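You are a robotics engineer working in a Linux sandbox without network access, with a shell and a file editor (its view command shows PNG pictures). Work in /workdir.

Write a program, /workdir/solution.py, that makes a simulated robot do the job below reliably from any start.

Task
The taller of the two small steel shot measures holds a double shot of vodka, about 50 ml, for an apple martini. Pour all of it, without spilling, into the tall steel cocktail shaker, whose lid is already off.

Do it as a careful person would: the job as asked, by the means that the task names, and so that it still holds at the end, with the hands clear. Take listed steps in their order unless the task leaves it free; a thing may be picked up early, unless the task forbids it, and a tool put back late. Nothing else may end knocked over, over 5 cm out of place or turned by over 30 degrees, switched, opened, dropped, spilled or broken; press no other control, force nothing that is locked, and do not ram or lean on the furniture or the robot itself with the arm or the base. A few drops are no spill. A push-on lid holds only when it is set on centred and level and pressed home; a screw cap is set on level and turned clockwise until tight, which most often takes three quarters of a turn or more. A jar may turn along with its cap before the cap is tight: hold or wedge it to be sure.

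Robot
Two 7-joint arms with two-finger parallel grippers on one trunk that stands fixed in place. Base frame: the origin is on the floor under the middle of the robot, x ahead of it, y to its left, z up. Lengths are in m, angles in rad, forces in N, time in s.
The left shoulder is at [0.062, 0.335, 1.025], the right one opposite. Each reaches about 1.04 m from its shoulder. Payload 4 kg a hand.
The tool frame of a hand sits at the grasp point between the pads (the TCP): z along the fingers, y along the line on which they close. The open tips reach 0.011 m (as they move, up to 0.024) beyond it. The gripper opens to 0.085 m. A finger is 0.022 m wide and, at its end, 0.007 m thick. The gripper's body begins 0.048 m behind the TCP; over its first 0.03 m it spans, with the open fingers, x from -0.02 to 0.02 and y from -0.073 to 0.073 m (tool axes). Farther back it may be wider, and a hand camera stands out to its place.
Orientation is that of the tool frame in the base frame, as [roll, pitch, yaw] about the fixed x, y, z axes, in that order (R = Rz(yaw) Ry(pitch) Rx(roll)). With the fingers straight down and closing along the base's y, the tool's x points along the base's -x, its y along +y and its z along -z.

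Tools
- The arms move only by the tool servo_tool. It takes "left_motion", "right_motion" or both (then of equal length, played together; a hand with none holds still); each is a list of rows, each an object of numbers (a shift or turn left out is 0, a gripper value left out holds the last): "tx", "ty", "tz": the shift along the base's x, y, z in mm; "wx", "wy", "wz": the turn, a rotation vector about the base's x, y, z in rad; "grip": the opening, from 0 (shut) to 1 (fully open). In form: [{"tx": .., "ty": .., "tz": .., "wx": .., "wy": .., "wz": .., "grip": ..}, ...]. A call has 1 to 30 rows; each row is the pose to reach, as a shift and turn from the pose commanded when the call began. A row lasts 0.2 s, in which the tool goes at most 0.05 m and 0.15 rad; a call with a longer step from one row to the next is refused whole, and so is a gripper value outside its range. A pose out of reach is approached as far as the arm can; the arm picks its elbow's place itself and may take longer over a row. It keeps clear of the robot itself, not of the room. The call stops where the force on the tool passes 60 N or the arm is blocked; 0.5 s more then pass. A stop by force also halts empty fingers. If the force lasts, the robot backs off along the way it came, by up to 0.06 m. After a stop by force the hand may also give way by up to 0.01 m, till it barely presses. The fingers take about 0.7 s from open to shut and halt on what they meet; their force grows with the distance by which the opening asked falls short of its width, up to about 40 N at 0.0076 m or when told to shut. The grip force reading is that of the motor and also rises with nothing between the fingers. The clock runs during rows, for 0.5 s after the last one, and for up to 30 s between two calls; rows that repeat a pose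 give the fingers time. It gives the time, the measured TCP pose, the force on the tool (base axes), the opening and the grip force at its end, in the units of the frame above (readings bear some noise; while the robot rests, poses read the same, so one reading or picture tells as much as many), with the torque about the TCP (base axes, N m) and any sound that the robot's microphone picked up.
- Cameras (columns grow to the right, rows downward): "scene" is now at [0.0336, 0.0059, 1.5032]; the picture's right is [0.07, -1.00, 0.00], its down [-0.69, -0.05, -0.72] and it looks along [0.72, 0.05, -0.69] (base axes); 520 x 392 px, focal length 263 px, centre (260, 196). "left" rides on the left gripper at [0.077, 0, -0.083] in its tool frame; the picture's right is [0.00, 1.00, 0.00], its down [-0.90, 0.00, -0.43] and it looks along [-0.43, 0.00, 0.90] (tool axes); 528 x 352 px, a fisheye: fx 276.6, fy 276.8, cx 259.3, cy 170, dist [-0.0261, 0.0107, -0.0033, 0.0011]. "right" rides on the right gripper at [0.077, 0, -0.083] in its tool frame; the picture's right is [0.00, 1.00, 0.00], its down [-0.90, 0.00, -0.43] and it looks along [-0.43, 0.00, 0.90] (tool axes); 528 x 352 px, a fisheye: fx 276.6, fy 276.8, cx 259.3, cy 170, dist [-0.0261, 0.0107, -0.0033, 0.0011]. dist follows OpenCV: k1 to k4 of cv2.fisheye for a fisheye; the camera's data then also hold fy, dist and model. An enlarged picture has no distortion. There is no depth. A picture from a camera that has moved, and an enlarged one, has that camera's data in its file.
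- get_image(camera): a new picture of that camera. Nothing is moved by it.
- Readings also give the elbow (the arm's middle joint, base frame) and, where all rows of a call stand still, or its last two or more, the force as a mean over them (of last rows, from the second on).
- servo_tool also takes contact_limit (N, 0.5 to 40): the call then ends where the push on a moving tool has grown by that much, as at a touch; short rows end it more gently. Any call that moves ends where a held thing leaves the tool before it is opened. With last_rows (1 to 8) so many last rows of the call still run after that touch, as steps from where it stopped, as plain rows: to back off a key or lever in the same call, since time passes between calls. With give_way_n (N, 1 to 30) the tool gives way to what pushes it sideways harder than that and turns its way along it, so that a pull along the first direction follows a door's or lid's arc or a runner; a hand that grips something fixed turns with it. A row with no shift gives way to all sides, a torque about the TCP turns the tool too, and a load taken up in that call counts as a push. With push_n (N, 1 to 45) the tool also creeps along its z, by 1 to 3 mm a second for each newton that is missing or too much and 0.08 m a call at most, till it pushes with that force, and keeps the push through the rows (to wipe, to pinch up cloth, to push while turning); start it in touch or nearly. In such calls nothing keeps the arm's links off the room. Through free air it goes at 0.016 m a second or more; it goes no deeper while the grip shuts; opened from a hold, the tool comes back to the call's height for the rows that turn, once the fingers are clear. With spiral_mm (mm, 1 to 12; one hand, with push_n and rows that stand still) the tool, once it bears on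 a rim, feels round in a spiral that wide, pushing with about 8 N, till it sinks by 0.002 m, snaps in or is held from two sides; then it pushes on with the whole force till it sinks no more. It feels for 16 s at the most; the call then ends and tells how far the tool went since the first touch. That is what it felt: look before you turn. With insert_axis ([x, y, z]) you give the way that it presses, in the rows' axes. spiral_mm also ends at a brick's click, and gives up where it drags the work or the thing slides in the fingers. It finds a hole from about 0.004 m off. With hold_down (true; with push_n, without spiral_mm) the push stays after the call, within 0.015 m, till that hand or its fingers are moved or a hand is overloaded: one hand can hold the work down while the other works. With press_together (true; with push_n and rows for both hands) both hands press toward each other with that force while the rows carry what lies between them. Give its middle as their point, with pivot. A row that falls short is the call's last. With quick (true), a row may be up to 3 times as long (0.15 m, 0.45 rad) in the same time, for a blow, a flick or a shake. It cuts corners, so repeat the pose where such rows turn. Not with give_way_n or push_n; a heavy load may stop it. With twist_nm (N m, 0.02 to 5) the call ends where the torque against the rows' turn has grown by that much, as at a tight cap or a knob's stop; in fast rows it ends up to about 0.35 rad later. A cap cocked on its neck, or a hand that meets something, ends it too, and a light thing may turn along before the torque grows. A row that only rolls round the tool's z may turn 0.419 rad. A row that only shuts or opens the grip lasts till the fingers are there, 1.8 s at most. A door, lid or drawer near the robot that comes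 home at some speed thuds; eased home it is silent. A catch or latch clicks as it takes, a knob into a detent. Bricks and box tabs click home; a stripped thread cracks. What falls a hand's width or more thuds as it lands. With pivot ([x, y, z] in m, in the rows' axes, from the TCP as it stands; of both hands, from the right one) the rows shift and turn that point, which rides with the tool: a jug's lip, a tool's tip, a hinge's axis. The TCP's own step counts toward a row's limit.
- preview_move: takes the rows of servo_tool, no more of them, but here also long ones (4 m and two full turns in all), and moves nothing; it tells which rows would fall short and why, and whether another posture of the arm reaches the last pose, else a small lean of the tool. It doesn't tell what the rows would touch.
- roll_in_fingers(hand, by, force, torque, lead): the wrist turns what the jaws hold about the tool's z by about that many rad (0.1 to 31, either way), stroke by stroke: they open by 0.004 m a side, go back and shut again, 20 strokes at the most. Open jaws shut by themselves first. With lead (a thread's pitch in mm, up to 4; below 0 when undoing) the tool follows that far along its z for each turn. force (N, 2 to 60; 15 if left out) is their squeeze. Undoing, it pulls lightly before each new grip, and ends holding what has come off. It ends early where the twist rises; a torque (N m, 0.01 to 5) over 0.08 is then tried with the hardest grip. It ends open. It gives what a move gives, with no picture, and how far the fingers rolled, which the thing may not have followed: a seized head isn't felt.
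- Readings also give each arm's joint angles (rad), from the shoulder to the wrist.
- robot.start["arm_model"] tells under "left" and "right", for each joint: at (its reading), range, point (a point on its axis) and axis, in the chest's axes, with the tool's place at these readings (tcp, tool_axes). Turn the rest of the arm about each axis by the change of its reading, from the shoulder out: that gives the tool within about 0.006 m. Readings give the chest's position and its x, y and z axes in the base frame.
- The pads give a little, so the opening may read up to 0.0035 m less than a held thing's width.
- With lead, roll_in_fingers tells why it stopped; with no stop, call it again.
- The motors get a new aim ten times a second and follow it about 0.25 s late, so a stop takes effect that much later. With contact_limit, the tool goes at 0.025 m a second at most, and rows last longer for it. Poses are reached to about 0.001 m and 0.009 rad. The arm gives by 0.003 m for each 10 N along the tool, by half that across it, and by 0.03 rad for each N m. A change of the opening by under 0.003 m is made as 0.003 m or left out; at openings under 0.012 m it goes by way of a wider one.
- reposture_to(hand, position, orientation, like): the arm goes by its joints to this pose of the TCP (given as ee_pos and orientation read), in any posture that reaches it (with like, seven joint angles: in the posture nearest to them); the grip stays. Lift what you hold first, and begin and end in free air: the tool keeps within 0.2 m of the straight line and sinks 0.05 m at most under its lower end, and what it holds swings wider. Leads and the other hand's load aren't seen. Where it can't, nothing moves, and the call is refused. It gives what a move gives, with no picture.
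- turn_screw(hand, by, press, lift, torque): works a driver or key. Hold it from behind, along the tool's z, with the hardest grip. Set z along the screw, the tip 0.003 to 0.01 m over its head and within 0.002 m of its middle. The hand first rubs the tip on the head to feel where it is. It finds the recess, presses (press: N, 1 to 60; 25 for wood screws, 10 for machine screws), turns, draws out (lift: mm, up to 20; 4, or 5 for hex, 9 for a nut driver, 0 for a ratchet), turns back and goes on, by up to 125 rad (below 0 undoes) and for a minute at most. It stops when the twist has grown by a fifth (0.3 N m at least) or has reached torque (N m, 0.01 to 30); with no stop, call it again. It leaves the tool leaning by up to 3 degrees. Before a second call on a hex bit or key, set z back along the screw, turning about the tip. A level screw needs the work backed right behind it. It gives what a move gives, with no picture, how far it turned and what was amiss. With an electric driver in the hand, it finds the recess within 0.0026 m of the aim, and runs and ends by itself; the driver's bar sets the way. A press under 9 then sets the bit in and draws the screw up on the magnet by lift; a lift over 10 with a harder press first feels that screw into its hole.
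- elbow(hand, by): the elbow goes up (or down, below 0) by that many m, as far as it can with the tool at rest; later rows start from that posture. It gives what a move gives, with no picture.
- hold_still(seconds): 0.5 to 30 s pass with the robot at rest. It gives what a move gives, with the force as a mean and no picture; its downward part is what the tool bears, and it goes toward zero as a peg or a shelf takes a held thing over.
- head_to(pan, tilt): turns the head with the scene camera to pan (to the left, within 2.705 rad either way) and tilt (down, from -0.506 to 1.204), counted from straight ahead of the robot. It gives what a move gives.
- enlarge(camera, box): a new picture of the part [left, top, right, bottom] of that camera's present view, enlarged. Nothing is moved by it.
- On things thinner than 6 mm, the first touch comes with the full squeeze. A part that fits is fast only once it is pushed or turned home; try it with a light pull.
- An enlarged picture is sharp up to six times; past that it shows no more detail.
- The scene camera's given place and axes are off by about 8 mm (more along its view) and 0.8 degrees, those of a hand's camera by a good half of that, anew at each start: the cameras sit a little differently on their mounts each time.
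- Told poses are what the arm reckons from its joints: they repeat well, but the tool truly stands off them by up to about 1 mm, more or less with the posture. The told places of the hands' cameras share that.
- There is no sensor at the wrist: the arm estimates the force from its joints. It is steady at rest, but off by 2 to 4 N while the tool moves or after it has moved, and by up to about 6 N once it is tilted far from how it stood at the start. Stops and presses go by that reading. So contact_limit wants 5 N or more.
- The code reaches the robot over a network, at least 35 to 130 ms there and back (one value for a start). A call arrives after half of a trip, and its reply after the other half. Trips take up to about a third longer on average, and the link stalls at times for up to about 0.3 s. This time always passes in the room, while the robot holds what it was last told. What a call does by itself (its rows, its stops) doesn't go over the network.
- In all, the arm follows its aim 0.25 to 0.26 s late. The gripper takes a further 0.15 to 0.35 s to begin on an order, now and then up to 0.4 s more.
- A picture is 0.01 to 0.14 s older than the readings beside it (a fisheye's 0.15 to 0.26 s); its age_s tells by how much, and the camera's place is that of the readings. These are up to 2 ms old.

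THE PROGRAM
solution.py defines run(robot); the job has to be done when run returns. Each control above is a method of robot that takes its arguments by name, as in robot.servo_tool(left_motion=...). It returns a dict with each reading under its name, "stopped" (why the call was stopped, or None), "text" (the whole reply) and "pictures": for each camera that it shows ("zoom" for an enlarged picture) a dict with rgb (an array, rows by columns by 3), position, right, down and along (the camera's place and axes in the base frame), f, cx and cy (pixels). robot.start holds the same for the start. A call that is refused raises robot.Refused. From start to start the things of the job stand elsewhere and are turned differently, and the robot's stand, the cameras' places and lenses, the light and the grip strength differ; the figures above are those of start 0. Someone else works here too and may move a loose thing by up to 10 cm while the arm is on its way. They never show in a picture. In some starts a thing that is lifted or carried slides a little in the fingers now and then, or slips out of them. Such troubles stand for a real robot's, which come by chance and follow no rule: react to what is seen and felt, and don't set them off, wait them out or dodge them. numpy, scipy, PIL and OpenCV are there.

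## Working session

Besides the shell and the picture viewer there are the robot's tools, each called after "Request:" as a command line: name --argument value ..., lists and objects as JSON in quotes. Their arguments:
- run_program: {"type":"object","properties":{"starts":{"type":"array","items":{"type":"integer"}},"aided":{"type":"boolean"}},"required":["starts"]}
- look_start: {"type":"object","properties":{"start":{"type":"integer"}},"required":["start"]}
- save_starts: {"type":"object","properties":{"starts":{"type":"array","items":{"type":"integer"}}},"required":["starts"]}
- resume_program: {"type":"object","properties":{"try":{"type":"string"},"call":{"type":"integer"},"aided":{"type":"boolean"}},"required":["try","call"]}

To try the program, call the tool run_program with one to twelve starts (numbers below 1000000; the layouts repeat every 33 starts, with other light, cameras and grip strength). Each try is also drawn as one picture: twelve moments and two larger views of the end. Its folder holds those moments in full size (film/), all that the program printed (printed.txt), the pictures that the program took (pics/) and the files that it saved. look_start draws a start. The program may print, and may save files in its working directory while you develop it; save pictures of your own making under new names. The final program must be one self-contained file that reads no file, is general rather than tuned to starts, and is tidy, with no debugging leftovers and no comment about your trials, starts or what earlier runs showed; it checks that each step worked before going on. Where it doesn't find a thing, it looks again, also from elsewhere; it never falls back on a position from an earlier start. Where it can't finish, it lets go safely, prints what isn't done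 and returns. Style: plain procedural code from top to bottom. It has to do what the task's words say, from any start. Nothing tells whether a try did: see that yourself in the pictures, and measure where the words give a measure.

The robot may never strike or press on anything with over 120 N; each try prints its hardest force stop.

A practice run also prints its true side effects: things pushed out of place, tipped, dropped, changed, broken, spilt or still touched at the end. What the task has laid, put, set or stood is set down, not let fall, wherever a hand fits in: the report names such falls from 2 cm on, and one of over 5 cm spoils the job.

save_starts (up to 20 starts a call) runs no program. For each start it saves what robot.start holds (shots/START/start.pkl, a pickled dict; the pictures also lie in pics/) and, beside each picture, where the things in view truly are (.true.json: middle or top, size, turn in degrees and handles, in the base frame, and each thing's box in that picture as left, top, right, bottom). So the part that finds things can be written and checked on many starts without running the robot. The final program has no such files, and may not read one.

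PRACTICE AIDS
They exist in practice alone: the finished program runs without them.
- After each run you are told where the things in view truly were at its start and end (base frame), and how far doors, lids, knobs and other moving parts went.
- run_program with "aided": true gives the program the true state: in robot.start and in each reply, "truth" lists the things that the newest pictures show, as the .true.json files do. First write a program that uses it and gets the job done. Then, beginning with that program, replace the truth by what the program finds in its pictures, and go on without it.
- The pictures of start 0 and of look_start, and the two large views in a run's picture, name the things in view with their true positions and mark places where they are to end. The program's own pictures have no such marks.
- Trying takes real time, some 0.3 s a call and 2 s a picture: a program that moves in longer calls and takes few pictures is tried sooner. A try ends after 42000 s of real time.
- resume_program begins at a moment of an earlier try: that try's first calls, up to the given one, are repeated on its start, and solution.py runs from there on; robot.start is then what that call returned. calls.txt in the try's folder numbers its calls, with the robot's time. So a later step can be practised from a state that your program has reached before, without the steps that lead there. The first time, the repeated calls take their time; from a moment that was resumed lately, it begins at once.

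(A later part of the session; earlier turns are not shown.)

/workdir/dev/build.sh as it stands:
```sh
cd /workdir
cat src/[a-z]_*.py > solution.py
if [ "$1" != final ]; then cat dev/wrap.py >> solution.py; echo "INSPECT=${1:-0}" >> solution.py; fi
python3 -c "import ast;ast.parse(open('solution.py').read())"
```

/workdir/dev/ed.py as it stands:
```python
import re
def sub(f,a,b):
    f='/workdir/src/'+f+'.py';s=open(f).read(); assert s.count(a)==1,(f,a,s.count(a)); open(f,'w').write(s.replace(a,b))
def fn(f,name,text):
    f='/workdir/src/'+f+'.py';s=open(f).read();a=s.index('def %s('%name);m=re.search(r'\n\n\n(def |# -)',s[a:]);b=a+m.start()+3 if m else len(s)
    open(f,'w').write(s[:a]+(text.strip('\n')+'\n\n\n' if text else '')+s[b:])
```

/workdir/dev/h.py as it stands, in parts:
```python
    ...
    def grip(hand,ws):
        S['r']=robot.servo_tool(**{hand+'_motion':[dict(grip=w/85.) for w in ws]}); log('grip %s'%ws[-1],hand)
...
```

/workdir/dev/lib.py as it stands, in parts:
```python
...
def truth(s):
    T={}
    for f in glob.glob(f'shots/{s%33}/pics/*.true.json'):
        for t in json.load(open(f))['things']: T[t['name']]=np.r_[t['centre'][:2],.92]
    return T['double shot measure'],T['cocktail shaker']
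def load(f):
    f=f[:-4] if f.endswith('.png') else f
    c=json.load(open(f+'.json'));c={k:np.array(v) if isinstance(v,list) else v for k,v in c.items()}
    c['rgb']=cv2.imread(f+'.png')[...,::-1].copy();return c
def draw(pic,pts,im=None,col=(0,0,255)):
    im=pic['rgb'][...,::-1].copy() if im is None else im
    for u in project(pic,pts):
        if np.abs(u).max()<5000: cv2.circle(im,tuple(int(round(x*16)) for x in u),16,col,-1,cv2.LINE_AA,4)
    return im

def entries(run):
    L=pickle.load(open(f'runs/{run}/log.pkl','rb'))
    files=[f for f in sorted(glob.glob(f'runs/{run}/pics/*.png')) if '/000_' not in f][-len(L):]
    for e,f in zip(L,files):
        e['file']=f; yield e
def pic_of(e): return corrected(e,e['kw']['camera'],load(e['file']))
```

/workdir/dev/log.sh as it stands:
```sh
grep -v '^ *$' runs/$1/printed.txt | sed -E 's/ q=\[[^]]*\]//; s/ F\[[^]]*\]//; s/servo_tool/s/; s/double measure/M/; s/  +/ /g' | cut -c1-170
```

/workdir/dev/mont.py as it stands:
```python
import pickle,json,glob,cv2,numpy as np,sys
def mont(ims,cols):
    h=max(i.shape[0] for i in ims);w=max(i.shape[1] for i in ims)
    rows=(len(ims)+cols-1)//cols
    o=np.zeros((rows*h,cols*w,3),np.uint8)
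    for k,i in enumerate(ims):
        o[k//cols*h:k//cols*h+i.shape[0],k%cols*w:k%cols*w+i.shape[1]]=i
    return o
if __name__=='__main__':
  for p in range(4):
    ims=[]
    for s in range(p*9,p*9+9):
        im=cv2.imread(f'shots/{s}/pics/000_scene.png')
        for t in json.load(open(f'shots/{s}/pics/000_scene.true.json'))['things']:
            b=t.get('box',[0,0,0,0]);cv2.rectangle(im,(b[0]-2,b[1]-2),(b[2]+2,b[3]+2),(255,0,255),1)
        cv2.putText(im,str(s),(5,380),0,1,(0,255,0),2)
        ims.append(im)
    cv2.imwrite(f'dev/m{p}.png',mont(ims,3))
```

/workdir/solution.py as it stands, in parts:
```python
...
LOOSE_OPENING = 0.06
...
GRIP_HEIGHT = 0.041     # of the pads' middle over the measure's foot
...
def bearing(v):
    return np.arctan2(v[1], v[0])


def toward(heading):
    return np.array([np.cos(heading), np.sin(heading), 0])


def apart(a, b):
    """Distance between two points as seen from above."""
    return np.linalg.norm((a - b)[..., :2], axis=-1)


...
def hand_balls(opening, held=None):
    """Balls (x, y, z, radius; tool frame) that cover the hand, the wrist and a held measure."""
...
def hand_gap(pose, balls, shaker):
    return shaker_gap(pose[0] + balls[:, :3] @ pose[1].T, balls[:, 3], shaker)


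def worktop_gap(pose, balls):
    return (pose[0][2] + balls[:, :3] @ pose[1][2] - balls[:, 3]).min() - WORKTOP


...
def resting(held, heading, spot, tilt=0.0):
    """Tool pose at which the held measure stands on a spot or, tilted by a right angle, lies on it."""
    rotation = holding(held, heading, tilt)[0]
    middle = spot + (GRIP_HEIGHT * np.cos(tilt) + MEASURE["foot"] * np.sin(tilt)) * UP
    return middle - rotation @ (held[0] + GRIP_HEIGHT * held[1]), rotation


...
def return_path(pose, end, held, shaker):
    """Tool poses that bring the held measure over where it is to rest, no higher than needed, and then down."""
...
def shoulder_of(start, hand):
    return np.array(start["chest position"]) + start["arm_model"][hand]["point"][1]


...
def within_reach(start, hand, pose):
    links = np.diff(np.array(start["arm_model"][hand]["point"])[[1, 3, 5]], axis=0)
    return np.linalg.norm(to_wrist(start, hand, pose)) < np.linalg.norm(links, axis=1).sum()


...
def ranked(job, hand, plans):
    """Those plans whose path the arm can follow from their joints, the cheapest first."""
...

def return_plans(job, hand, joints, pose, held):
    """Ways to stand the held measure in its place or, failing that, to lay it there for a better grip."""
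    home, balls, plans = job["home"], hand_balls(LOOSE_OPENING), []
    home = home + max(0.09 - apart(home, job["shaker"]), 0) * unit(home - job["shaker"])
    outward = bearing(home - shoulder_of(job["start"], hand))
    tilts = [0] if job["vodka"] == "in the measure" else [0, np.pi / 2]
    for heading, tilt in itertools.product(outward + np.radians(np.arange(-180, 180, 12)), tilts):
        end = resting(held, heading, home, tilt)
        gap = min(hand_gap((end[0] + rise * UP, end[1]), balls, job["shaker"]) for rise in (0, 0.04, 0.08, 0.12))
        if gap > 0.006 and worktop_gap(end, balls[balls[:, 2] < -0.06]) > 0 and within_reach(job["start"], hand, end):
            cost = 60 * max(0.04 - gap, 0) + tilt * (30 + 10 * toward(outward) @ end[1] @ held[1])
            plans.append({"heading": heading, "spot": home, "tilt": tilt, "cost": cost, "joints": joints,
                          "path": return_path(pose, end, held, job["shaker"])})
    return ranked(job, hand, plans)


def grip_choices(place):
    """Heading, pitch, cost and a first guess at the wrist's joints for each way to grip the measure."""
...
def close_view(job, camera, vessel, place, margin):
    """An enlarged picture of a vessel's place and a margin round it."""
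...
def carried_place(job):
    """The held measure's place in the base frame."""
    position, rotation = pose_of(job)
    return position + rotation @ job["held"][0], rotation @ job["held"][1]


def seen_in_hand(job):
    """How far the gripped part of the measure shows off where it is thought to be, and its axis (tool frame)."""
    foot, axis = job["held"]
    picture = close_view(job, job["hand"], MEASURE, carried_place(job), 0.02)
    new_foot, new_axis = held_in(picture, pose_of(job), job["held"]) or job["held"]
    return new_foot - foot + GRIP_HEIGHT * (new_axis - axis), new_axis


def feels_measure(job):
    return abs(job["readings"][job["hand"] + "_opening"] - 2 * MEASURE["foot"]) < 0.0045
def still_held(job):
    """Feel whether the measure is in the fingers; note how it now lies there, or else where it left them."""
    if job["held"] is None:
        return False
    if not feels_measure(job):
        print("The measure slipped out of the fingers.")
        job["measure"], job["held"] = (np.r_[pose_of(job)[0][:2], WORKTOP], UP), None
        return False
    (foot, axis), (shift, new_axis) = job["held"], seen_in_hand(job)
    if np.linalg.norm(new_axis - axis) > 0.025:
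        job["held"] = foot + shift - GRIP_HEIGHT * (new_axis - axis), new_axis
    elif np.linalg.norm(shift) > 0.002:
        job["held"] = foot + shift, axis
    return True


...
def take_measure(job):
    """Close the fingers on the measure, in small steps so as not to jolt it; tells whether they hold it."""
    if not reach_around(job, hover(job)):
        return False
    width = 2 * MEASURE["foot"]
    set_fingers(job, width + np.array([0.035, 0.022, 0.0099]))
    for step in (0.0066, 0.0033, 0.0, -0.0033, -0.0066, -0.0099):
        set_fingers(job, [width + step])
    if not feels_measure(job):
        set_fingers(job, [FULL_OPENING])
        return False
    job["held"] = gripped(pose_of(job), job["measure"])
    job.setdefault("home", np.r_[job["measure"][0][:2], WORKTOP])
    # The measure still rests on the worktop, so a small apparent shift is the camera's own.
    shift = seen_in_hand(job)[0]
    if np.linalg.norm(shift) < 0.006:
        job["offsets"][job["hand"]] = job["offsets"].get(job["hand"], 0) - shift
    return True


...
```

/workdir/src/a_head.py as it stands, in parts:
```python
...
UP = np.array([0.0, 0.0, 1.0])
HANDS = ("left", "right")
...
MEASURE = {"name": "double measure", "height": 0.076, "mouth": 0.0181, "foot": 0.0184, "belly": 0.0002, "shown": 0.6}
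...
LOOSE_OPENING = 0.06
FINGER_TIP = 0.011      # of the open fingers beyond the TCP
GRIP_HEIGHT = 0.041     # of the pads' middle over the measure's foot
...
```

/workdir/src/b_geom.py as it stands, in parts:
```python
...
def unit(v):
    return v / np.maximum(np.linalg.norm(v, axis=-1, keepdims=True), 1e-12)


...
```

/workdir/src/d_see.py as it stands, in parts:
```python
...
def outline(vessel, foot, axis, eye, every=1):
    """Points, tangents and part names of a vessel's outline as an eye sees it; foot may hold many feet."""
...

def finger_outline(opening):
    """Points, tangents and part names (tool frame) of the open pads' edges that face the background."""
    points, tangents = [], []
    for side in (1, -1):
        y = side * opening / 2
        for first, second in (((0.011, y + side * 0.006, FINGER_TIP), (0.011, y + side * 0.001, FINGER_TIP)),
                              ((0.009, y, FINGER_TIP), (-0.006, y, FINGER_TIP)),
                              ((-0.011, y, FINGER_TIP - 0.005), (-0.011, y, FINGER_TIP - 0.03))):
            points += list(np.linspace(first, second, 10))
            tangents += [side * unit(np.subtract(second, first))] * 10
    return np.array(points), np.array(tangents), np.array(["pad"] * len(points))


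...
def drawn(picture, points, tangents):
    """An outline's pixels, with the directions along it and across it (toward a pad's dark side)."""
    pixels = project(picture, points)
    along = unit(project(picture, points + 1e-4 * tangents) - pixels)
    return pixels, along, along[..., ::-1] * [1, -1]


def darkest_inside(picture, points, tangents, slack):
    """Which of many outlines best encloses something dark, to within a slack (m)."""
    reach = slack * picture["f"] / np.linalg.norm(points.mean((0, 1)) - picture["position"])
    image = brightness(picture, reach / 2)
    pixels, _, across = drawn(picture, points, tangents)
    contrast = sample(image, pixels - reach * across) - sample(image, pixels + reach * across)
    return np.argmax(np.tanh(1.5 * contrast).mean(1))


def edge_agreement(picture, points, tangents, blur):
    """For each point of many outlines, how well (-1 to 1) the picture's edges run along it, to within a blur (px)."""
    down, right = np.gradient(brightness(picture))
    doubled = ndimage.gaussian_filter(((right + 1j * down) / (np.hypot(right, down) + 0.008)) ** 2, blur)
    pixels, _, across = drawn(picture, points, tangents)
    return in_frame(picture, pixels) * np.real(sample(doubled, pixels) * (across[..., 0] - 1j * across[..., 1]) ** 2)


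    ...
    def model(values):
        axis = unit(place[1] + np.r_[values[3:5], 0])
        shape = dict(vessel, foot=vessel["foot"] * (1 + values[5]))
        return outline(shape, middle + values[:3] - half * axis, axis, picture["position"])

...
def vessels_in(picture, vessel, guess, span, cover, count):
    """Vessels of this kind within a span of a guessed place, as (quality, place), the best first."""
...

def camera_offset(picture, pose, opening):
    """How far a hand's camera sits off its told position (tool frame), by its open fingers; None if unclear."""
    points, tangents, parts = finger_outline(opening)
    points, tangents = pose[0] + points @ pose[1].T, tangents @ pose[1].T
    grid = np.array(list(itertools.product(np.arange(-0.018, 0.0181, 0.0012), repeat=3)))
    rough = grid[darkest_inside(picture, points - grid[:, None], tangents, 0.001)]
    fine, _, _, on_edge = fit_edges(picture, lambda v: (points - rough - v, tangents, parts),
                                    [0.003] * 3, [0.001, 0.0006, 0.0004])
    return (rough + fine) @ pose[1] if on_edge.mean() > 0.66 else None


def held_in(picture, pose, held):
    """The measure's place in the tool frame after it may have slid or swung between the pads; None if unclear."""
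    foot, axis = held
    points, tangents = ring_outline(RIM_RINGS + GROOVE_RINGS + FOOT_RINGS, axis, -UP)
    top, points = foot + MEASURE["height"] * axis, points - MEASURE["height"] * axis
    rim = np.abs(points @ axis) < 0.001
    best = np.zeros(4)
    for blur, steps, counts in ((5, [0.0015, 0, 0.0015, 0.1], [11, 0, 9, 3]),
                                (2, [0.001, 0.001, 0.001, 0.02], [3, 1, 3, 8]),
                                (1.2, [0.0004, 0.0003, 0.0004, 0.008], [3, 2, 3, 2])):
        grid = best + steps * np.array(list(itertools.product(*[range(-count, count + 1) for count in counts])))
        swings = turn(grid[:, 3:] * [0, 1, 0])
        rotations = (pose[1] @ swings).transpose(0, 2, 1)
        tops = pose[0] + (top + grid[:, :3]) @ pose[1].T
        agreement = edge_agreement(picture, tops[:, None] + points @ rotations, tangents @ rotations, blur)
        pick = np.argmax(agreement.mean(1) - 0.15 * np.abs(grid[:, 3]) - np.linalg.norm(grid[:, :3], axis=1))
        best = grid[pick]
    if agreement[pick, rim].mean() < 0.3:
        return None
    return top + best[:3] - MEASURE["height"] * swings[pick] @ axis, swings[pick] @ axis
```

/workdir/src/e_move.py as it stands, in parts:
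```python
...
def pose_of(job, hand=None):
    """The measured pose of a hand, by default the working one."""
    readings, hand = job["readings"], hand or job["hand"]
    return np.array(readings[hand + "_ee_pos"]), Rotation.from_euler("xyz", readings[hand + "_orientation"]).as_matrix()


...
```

View /workdir/dev/v.png

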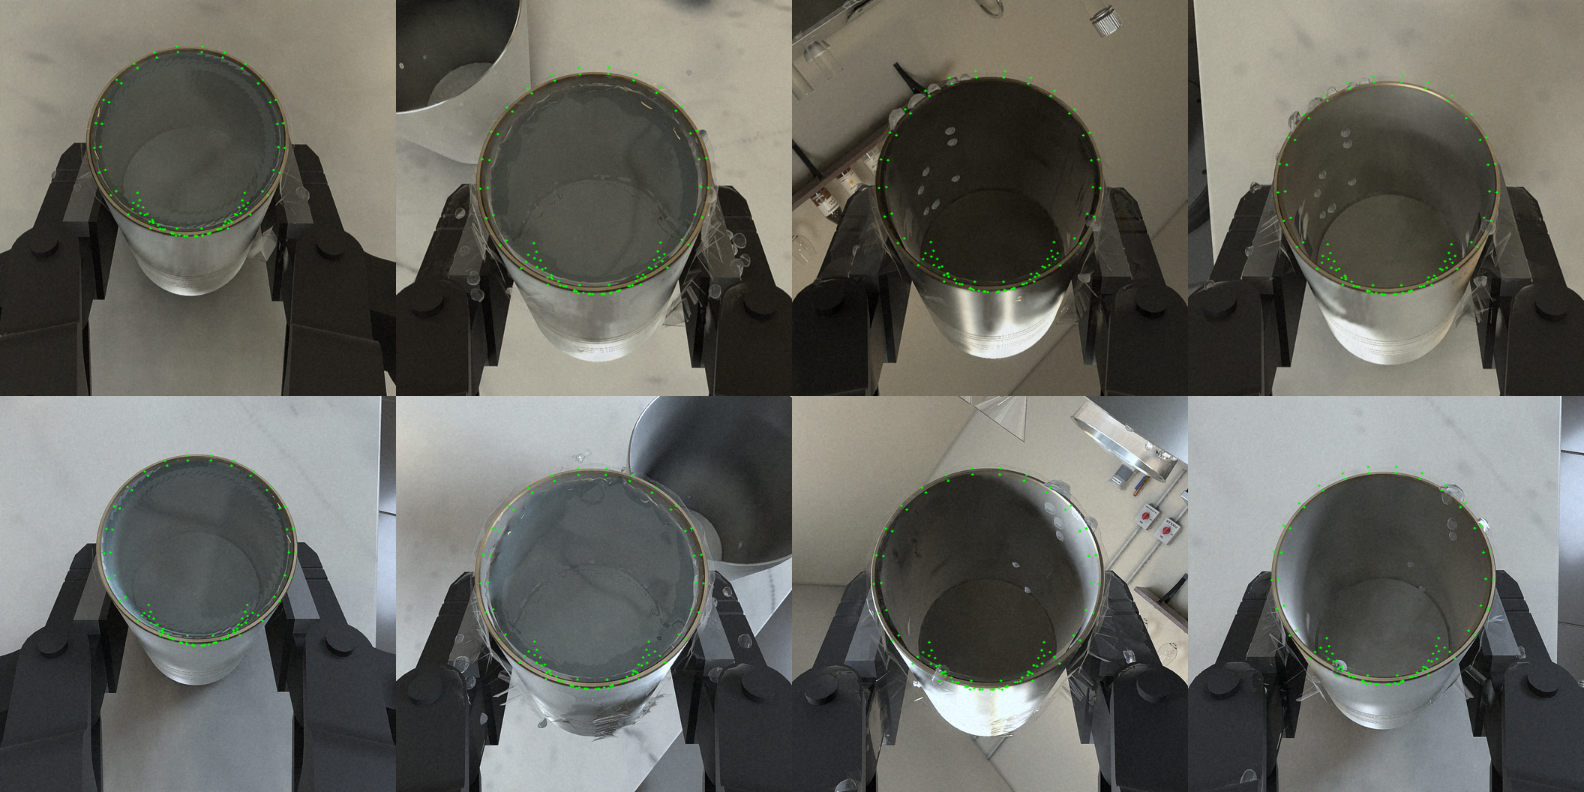

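```bash
cd /workdir; cat > /tmp/e.py <<'E'
exec(open('/workdir/dev/ed.py').read())
sub('d_see','''        pick = np.argmax(agreement.mean(1) -''','''        # Seen almost along the axis, the rings on the wall merge with the rim and tell nothing.
        off_axis = np.linalg.norm(np.cross(picture["position"] - tops, axis @ rotations), axis=1, keepdims=True)
        agreement[:, ~rim] *= np.clip((off_axis - MEASURE["mouth"] - 0.003) / 0.008, 0, 1)
        pick = np.argmax(agreement.mean(1) -''')
E
python3 /tmp/e.py; cat > dev/t5.py <<'E'
exec(open('/workdir/dev/lib.py').read())
ims=[]
for run in sys.argv[1:]:
  held=None;out=[]
  for e in entries(run):
    if e['held'] is None: held=None
    if e['held'] is None or e['name']!='enlarge' or e['kw']['camera']=='scene' or 'seen_at' in e['stage']: continue
    p=pic_of(e);h=e['hand'];pose=pose_of(e,h)
    held=held or e['held'];r=held_in(p,pose,held)
    T=e['truth'].get('double shot measure')
    im=draw(p,outline(MEASURE,pose[0]+pose[1]@held[0],pose[1]@held[1],p['position'])[0],col=(0,255,0))
    bad=r is None
    if r:
        c=pose[0]+pose[1]@(r[0]+.038*r[1]);tilt=np.degrees(np.arccos(min((pose[1]@r[1])[2],1)))
        out.append('%.0f/%.0f'%(np.linalg.norm(c-T['centre'])*1000,tilt-T['tilt']))
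        im=draw(p,outline(MEASURE,pose[0]+pose[1]@r[0],pose[1]@r[1],p['position'])[0],im);held=r;bad=abs(tilt-T['tilt'])>2.5
    else: out.append('None')
    if bad: ims.append(im)
  print(run,' '.join(out))
if ims: cv2.imwrite('dev/v.png',mont(ims[:6],3))
E
export OMP_NUM_THREADS=1; python3 dev/t5.py $(cd runs; ls -d 018* 019*); cat > dev/t9.py <<'E'
exec(open('/workdir/dev/lib.py').read())
ims=[]
_fe=fit_edges
def fit_edges(p,model,*a):
    r=_fe(p,model,*a);pts=model(r[0])[0]
    p2=dict(p,rgb=cv2.resize(p['rgb'],None,fx=2,fy=2),**{k:p[k]*2 for k in ('f','fy','cx','cy')})
    ims.append(draw(p2,pts[~r[3]],draw(p2,pts[r[3]],col=(0,255,0)))[330:,130:930]);print(r[3].mean());return r
for e in entries('019_start6'):
    if e['name']=='get_image' and e['kw']['camera']!='scene' and len(ims)<4:
        print(camera_offset(load(e['file']),pose_of(e),e['readings'][e['hand']+'_opening']))
cv2.imwrite('dev/v1.png',mont(ims,2))
E
python3 dev/t9.py;  bash dev/log.sh 019_start6 | grep seen_at
```

```text
018_start0 1/1 1/1 2/0 2/-0 2/0 2/0 2/0 3/0
018_start1 1/0 2/1 2/0 2/-0 2/0 2/1 2/1 2/0
018_start2 2/0 3/1 3/1 2/-0 3/0 3/0 3/0 3/0
018_start3 3/0 2/1 2/1 2/-1 2/1 1/0 2/1
018_start4 2/0 3/0 2/-0 3/-0 2/-0 3/1
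018_start5 5/0 7/-0 5/0 8/2 6/0 6/1 5/1
019_start10 2/0
019_start11 5/0 6/0 6/-0 6/-0 11/-1 7/-1 7/-0
019_start22 1/0 1/0 2/-1 1/-0 2/-1 2/-1 2/-1
019_start3 2/0
019_start4 2/1 1/1 1/0 1/-0 1/0 1/0 1/0
019_start5 3/0 2/0 2/-0 2/0 2/-0 2/1 2/1
019_start6 5/3 10/1 10/-0 10/0 10/-0 9/0 10/0
019_start9 3/0 2/0 2/1 5/0 2/-1 1/0 2/-0
0.5666666666666667
None
0.65
None
0.6333333333333333
None
0.65
None
seen_at scene M [ 0.7139 -0.1355] err [ 24.9 -10.5]
seen_at scene shaker [0.7269 0.0783] err [20.9 -8.7]
seen_at right M [ 0.6801 -0.1196] err [-8.9 5.4]
seen_at right shaker [0.6976 0.0953] err [-8.4 8.3]
seen_at right M [ 0.68 -0.1193] err [-9. 5.7]
seen_at right shaker [0.6985 0.0949] err [-7.5 7.9]
seen_at right M [ 0.6809 -0.119 ] err [-8.1 6. ]
seen_at scene shaker [0.7271 0.0783] err [21.1 -8.7]
seen_at right M [ 0.6817 -0.1192] err [-7.3 5.8]
seen_at right shaker [0.6972 0.0948] err [-8.8 7.8]
seen_at right shaker [0.699 0.0854] err [-7. -1.6]
 found = seen_at(job, camera, vessel, place, 0.035) if in_sight(job, camera, vessel, place) else None
 File "solution.py", line 753, in seen_at
```

View /workdir/dev/v1.png

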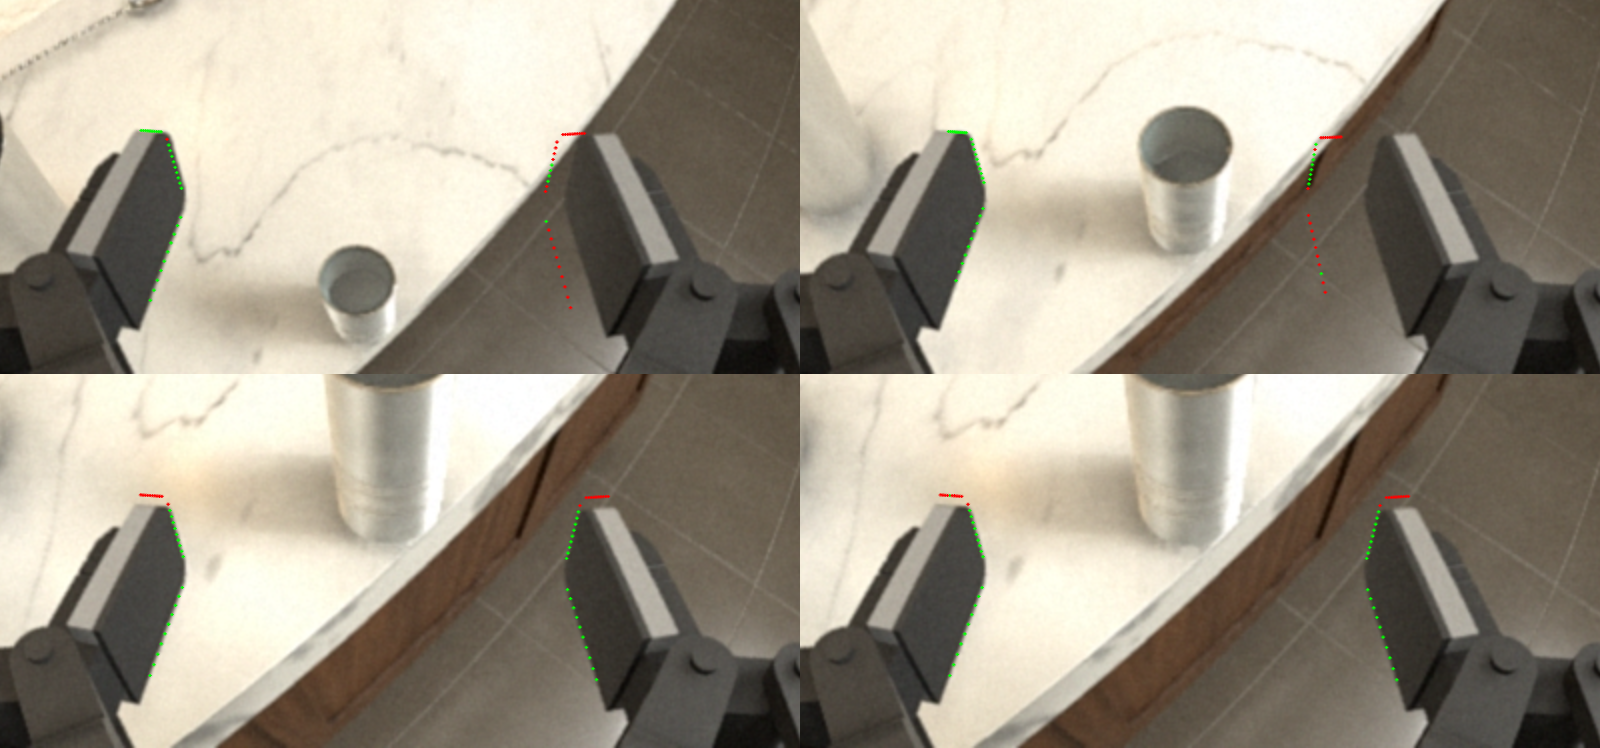

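```bash
cd /workdir; cat > /tmp/e.py <<'E'
exec(open('/workdir/dev/ed.py').read())
fn('d_see','finger_outline','''
def finger_outline(opening):
    """Points, tangents and part names (tool frame) of the open pads' edges that the hand's camera sees."""
    edges = (("111", "101"), ("101", "001"), ("001", "000"), ("000", "100"), ("100", "110"), ("110", "111"), ("101", "100"))
    points, tangents = [], []
    for side, edge in itertools.product((1, -1), edges):
        first, second = ((np.array(list(corner), float) - [0.5, 0, 1]) * PAD + [0, opening / 2, FINGER_TIP] for corner in edge)
        points += list(np.linspace(first, second, 16)[3:-3] * [1, side, 1])
        tangents += [unit(second - first)] * 10
    return np.array(points), np.array(tangents), np.array(["pad"] * len(points))
''')
sub('a_head','FINGER_TIP = ','PAD = (0.022, 0.0068, 0.0375)\nFINGER_TIP = ')
fn('d_see','darkest_inside','')
sub('d_see',' (toward a pad\'s dark side)','')
fn('d_see','camera_offset','''
def camera_offset(picture, pose, opening):
    """How far a hand's camera sits off its told position (tool frame), by its open fingers; None if unclear."""
    points, tangents, parts = finger_outline(opening)
    points, tangents = pose[0] + points @ pose[1].T, tangents @ pose[1].T
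    grid = np.array(list(itertools.product(np.arange(-0.018, 0.0181, 0.001), repeat=3)))
    rough = grid[np.argmax(edge_agreement(picture, points[::3] - grid[:, None], tangents[::3], 1.5).mean(1))]
    fine, _, _, on_edge = fit_edges(picture, lambda v: (points - rough - v, tangents, parts),
                                    [0.003] * 3, [0.001, 0.0006, 0.0004])
    return (rough + fine) @ pose[1] if on_edge.mean() > 0.6 else None
''')
E
python3 /tmp/e.py; cat > dev/t9.py <<'E'
exec(open('/workdir/dev/lib.py').read())
ims=[]
_fe=fit_edges
def fit_edges(p,model,*a):
    global Q
    r=_fe(p,model,*a);pts=model(r[0])[0];Q=r[3].mean()
    if len(pts)==140:
      p2=dict(p,rgb=cv2.resize(p['rgb'],None,fx=2,fy=2),**{k:p[k]*2 for k in ('f','fy','cx','cy')})
      ims.append((Q,draw(p2,pts[~r[3]],draw(p2,pts[r[3]],col=(0,255,0)))[400:,130:930]))
    return r
for run in sorted(os.listdir('runs')):
  if run[:3] not in ('018','019'): continue
  out=[];off=None;last=None
  for e in entries(run):
    if e['held'] is not None: break
    if e['name']=='get_image' and e['kw']['camera']==e['hand'] and len(out)<3:
        o=camera_offset(load(e['file']),pose_of(e),e['readings'][e['hand']+'_opening']);out.append('%s %.2f'%(o*1000 if o is not None else o,Q));off=o if off is None else off
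    if e['name']=='enlarge' and e['kw']['camera']==e['hand']: last=e
  e=last;old=e['offsets'].get(e['hand'],np.zeros(3));e['offsets']={e['hand']:off};m=truth(int(run.split('start')[1]))[0]
  r=vessels_in(pic_of(e),MEASURE,(m,UP),.02,np.zeros((0,4)),2)[0]
  print(run,old*1000,out,'err',(r[1][0]-m)*1000)
ims.sort(key=lambda x:x[0]);cv2.imwrite('dev/v1.png',mont([i for q,i in ims[:2]+ims[-2:]],2))
E
export OMP_NUM_THREADS=1; python3 dev/t9.py
```

```text
018_start0 [3.3 3.7 5.4] ['[1.6 4.  5.1] 0.69'] err [0.4 0.7 0. ]
018_start1 [ 2.3 -1.7 -1.4] ['[ 1.  -1.9 -1.7] 0.83'] err [ 1.2 -0.   0. ]
018_start2 [0.1 3.6 5.2] ['[-2.1  3.6  4.9] 0.84'] err [-0.7  0.3  0. ]
018_start3 [ 2.1  1.7 -4.5] ['[ 1.4  2.2 -6.5] 0.74'] err [ 0.5 -0.3  0. ]
018_start4 [ 0.3 -2.4  5.8] ['[-1.8 -2.5  7.1] 0.72'] err [1.5 1.1 0. ]
018_start5 [ 9.7  3.9 -0.8] ['[5.  5.6 3. ] 0.74'] err [1.3 1.8 0. ]
019_start10 [-2.5 -2.6  5.9] ['[-2.3 -2.2  3.7] 0.78', '[-2.3 -2.3  4. ] 0.78'] err [0.5 1.2 0. ]
019_start11 [12.3 -0.4 -7.8] ['[ 7.4  1.6 -3.2] 0.68', '[ 7.3  1.3 -4.8] 0.66', '[ 7.2  1.4 -4.6] 0.79'] err [2.2 0.5 0. ]
019_start22 [-2.9 -0.   8.9] ['[-5.  -0.2  8.7] 0.84'] err [0.2 1.  0. ]
019_start3 [ 3.   2.3 -5.8] ['[ 1.3  2.1 -6.5] 0.74'] err [ 0.5 -0.2  0. ]
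019_start4 [ 0.1 -2.6  5.8] ['[-2.1 -2.7  7.1] 0.71'] err [1.2 1.3 0. ]
019_start5 [8.  5.1 1.9] ['[5.4 5.5 1.9] 0.76'] err [0.5 0.9 0. ]
019_start6 [0. 0. 0.] ['[0.9 3.  8. ] 0.76', '[0.8 3.4 8.2] 0.75', '[0.8 3.2 8.2] 0.75'] err [0.4 2.6 0. ]
019_start9 [-6.6 -3.7  1.5] ['[-7.8 -4.1  0.5] 0.83'] err [ 0.6 -1.7  0. ]
```

View /workdir/dev/v1.png

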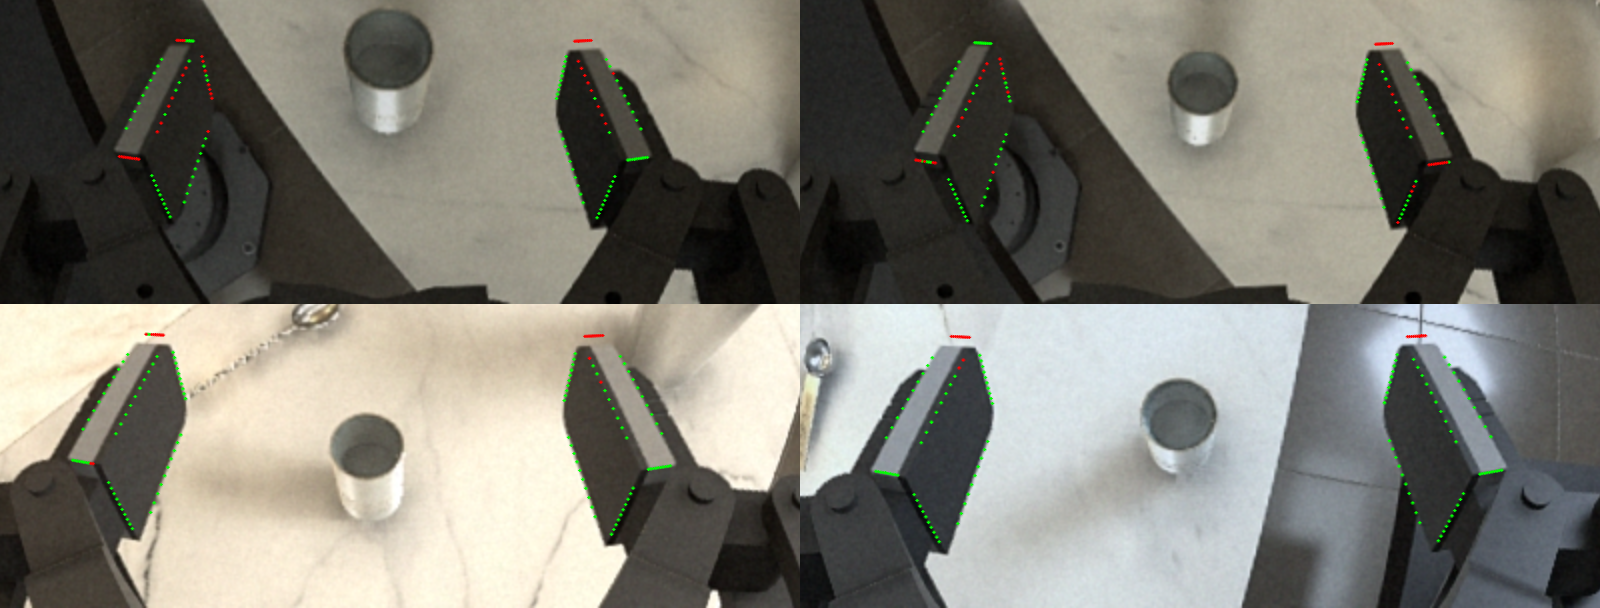

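```bash
cd /workdir; cat > dev/t10.py <<'E'
exec(open('/workdir/dev/lib.py').read())
np.set_printoptions(precision=2)
D=[]
for s in range(40):
    st=pickle.load(open(f'shots/{s}/start.pkl','rb'))
    for h in HANDS: D.append((st['pictures'][h],pose_of({'readings':st},h),st[h+'_opening']))
P0=np.array([.022,.0075,.0355]);R=[]
for p,pose,op in D:
    p={k:np.array(v) if isinstance(v,list) else v for k,v in p.items()}
    PAD=P0;o=camera_offset(p,pose,op)
    if o is None: continue
    def model(v):
        global PAD;PAD=P0+v[3:6];a,b,c=finger_outline(op);return pose[0]+(a-o-v[:3])@pose[1].T,b@pose[1].T,c
    v,_,_,on=fit_edges(p,model,[.003]*3+[.003]*3,[.0012,.001,.0006,.0004]);R.append(np.r_[(o+v[:3])*1000,(P0+v[3:6])*1000,on.mean()])
R=np.array(R);print(len(R),np.median(R,0),R.mean(0),R.std(0),np.sort(R[:,-1])[:10])
E
export OMP_NUM_THREADS=1; python3 dev/t10.py
```

```text
80 [ 0.14  0.14  3.03 21.4   6.87 34.95  0.88] [ 0.05  0.34  2.87 21.38  6.9  35.09  0.88] [3.45 3.32 5.25 0.27 0.15 0.74 0.04] [0.75 0.79 0.79 0.81 0.81 0.82 0.83 0.83 0.83 0.83]
```

```bash
cd /workdir; python3 - <<'E'
exec(open('/workdir/dev/ed.py').read())
sub('a_head','PAD = (0.022, 0.0068, 0.0375)\nFINGER_TIP = 0.011      # of the open fingers beyond the TCP','PAD = (0.0214, 0.0069, 0.035)\nPAD_TIP = 0.009         # of the open pads beyond the TCP')
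sub('d_see','FINGER_TIP','PAD_TIP')
E
cat > dev/t9.py <<'E'
exec(open('/workdir/dev/lib.py').read())
_fe=fit_edges
def fit_edges(p,model,*a):
    global Q
    r=_fe(p,model,*a);Q=r[3].mean()
    return r
E1=[];E2=[]
for run in sorted(os.listdir('runs')):
  if run[:3] not in ('018','019'): continue
  out=[];off=None;last=None
  for e in entries(run):
    if e['held'] is not None: break
    if e['name']=='get_image' and e['kw']['camera']==e['hand'] and len(out)<3:
        o=camera_offset(load(e['file']),pose_of(e),e['readings'][e['hand']+'_opening']);out.append('%s %.2f'%(o*1000 if o is not None else o,Q));off=o if off is None else off
    if e['name']=='enlarge' and e['kw']['camera']==e['hand']: last=e
  e['offsets']={e['hand']:off};pose=pose_of(e);r=held_in(pic_of(e),pose,e['held']);e2=(pose[0]+pose[1]@(r[0]+.038*r[1])-e['truth']['double shot measure']['centre'])@pose[1]*1000
  e=last;e['offsets']={e['hand']:off};m=truth(int(run.split('start')[1]))[0]
  r=vessels_in(pic_of(e),MEASURE,(m,UP),.02,np.zeros((0,4)),2)[0];e1=(r[1][0]-m)@pose[1]*1000
  print(run,out,'err',e1,e2);E1.append(e1);E2.append(e2)
print(np.mean(E1,0),np.std(E1,0),np.mean(E2,0),np.std(E2,0))
E
export OMP_NUM_THREADS=1; python3 dev/t9.py
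```

```text
018_start0 ['[1.3 4.2 5.6] 0.76'] err [ 0.4 -0.   1.1] [-1.  -0.1  0.6]
018_start1 ['[ 0.8 -2.  -1.7] 0.86'] err [ 0.2 -1.   0.6] [-1.1 -1.3  0.1]
018_start2 ['[-2.2  3.6  5.3] 0.86'] err [-0.1 -0.3 -0.3] [-0.2  0.1 -0.2]
018_start3 ['[ 1.3  2.1 -6.1] 0.89'] err [0.2 0.4 0.6] [-0.4  0.7  0.4]
018_start4 ['[-1.9 -2.6  5.9] 0.90'] err [ 0.2 -0.3  0.6] [ 0.4  0.1 -0.2]
018_start5 ['[4.9 5.6 2.2] 0.86'] err [0.5 0.5 1.3] [-0.1  0.4 -0.3]
019_start10 ['[-2.4 -2.3  3.9] 0.81', '[-2.5 -2.4  4.3] 0.84'] err [-0.2 -1.2 -0.6] [ 0.1 -1.4 -1.1]
019_start11 ['[ 7.4  1.5 -4.3] 0.86', '[ 7.1  1.4 -4.7] 0.84', '[ 7.   1.5 -4.6] 0.89'] err [0.2 1.3 0.4] [-0.4  0.9  0.9]
019_start22 ['[-5.1 -0.2  9.1] 0.93'] err [-0.3 -0.5 -0.5] [-0.9 -0.7  0.7]
019_start3 ['[ 1.3  2.1 -6.1] 0.89'] err [0.2 0.4 0.6] [-0.1 -0.2  0.5]
019_start4 ['[-2.2 -2.7  5.8] 0.86'] err [ 0.2 -0.7  0.4] [-1.1  0.3  0.3]
019_start5 ['[5.2 5.6 2.4] 0.81'] err [0.5 0.3 1.4] [-0.6 -0.   0.7]
019_start6 ['[0.8 3.  8.4] 0.84', '[0.8 3.4 8.6] 0.82', '[0.7 3.2 8.6] 0.84'] err [ 0.3 -2.6  0.7] [ 1.1 -2.3 -0.9]
019_start9 ['[-7.8 -4.2  0.9] 0.91'] err [0.3 1.6 0.8] [ 0.6  1.2 -0.4]
[ 0.2 -0.2  0.5] [0.2 1.  0.6] [-0.3 -0.2  0.1] [0.6 0.9 0.6]
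```

```bash
cd /workdir; cat > /tmp/e.py <<'E'
exec(open('/workdir/dev/ed.py').read())
sub('g_job','''    # The measure still rests on the worktop, so a small apparent shift is the camera's own.
    shift = seen_in_hand(job)[0]
    if np.linalg.norm(shift) < 0.006:
        job["offsets"][job["hand"]] = job["offsets"].get(job["hand"], 0) - shift
''','')
fn('f_look','seen_in_hand','')
sub('f_look','''    (foot, axis), (shift, new_axis) = job["held"], seen_in_hand(job)
    if np.linalg.norm(new_axis - axis) > 0.025:
        job["held"] = foot + shift - GRIP_HEIGHT * (new_axis - axis), new_axis
''','''    foot, axis = job["held"]
    picture = close_view(job, job["hand"], MEASURE, carried_place(job), 0.02)
    new_foot, new_axis = held_in(picture, pose_of(job), job["held"]) or job["held"]
    shift = new_foot - foot + GRIP_HEIGHT * (new_axis - axis)
    if np.linalg.norm(new_axis - axis) > 0.025:
        job["held"] = new_foot, new_axis
''')
fn('c_plan','return_plans','''
def return_plans(job, hand, joints, pose, held):
    """Ways to stand the held measure in its place or, failing that, to lay it behind that for a better grip."""
    shaker, balls, plans = job["shaker"], hand_balls(LOOSE_OPENING), []
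    outward = bearing(job["home"] - shoulder_of(job["start"], hand))
    tilts = [0] if job["vodka"] == "in the measure" else [0, np.pi / 2]
    for heading, tilt in itertools.product(outward + np.radians(np.arange(-180, 180, 12)), tilts):
        spot = job["home"] + (0.04 if tilt else 0) * toward(bearing(job["home"]))
        spot = spot + max((0.13 if tilt else 0.075) - apart(spot, shaker), 0) * unit(spot - shaker)
        end = resting(held, heading, spot, tilt)
        gap = min(hand_gap((end[0] + rise * UP, end[1]), balls, shaker) for rise in (0, 0.04, 0.08, 0.12))
        if gap > 0.006 and worktop_gap(end, balls[balls[:, 2] < -0.06]) > 0 and within_reach(job["start"], hand, end):
            cost = 60 * max(0.04 - gap, 0) + (45 + 15 * toward(outward) @ end[1] @ held[1] if tilt else 0)
            plans.append({"heading": heading, "spot": spot, "tilt": tilt, "cost": cost, "joints": joints,
                          "path": return_path(pose, end, held, shaker)})
    return ranked(job, hand, plans)
''')
E
python3 /tmp/e.py; bash dev/build.sh 0
cat > dev/check.py <<'E'
import ast,builtins
t=ast.parse(open('/workdir/solution.py').read())
F={n.name:n for n in t.body if isinstance(n,ast.FunctionDef)}
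names={n.id for n in ast.walk(t) if isinstance(n,ast.Name) and isinstance(n.ctx,ast.Load)}
G=set(F)|set(dir(builtins))|{x.id for n in t.body if not isinstance(n,(ast.FunctionDef,ast.ClassDef)) for x in ast.walk(n) if isinstance(x,ast.Name) and isinstance(x.ctx,ast.Store)}|{(a.asname or a.name) for n in t.body if isinstance(n,(ast.Import,ast.ImportFrom)) for a in n.names}|{n.name for n in t.body if isinstance(n,ast.ClassDef)}
for f in F.values():
    L={x.id for x in ast.walk(f) if isinstance(x,ast.Name) and isinstance(x.ctx,ast.Store)}|{x.arg for x in ast.walk(f) if isinstance(x,ast.arg)}|{x.name for x in ast.walk(f) if isinstance(x,(ast.FunctionDef,ast.ExceptHandler))}
    for x in ast.walk(f):
        if isinstance(x,ast.Name) and x.id not in L|G: print('undefined',f.name,x.id)
        if isinstance(x,ast.Call) and isinstance(x.func,ast.Name) and x.func.id in F and not any(isinstance(a,ast.Starred) for a in x.args):
            a=F[x.func.id].args;n=len(x.args)+len([k for k in x.keywords if k.arg in [b.arg for b in a.args]])
            if n<len(a.args)-len(a.defaults) or (n>len(a.args) and not a.vararg): print('args',f.name,x.func.id,x.lineno)
print('unused',[g for g in G-names-set(dir(builtins))])
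E
python3 dev/check.py; export OMP_NUM_THREADS=1
python3 dev/fits.py L 018_start4:48:.66,.02 018_start4:49:.63,.0 018_start4:50:.66,.02 018_start4:55:.66,.02 018_start4:76:.66,.02 018_start4:91:.66,.02 019_start3:34:.563,.074 019_start10:37:.894,.06 019_start4:50 019_start11:55
```

```text
unused []
018_start4:48:.66,.02 /059_right.png 4.8s [(0.49, [482.9, 316.7], 149), (0.44, [955.3, -162.6], 52), (0.44, [947.8, -61.3], -101)]
018_start4:49:.63,.0 s/060_zoom.png 0.7s [(0.7, [638.3, 8.0], -9), (0.46, [601.7, 22.2], -92), (0.32, [606.2, 33.8], -91)]
018_start4:50:.66,.02 /061_scene.png 4.3s [(0.79, [633.2, 8.3], 172), (0.65, [910.1, 67.7], 92), (0.61, [703.0, 309.8], 'up')]
018_start4:55:.66,.02 /068_scene.png 4.4s [(0.79, [633.0, 8.3], -8), (0.65, [702.8, 309.6], 'up'), (0.6, [723.4, 321.2], -129)]
018_start4:76:.66,.02 s/089_left.png 4.8s [(0.55, [952.2, -225.2], -156), (0.51, [751.6, 331.0], 'up'), (0.49, [788.0, 284.0], 116)]
018_start4:91:.66,.02 /107_right.png 4.9s [(0.76, [680.0, 293.3], -50), (0.68, [595.6, -230.8], -46), (0.53, [744.6, -294.3], 'up')]
019_start3:34:.563,.074 s/042_zoom.png 1.0s [(0.4, [575.3, 101.0], 99), (0.37, [590.5, 103.1], 97), (0.2, [582.6, 104.7], 'up')]
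019_start10:37:.894,.06 s/045_zoom.png 1.0s [(0.28, [873.2, 30.5], 23), (0.19, [917.4, 75.4], 'up'), (0.16, [952.0, 42.1], 'up')]
019_start4:50 s/062_zoom.png 1.0s [(0.94, [601.4, 69.0], 'up'), (0.94, [601.4, 69.0], 'up'), (0.38, [619.6, 56.8], -54)]
019_start11:55 s/068_zoom.png 1.4s [(0.56, [377.3, -318.8], 'up'), (0.53, [362.7, -304.7], 141), (0.52, [392.9, -304.2], 43)]
```

```bash
cd /workdir; export OMP_NUM_THREADS=1; python3 dev/fits.py L 019_start3:34:.563,.074 019_start11:55 019_start22:57
```

```text
019_start3:34:.563,.074 s/042_zoom.png 1.0s [(0.4, [575.3, 101.0], 99), (0.37, [590.5, 103.1], 97), (0.2, [582.6, 104.7], 'up')]
019_start11:55 s/068_zoom.png 1.4s [(0.56, [377.3, -318.8], 'up'), (0.53, [362.7, -304.7], 141), (0.52, [392.9, -304.2], 43)]
019_start22:57 s/068_zoom.png 1.4s [(0.59, [389.2, -364.6], 'up'), (0.53, [411.9, -360.0], 15), (0.47, [403.5, -378.2], 130)]
```

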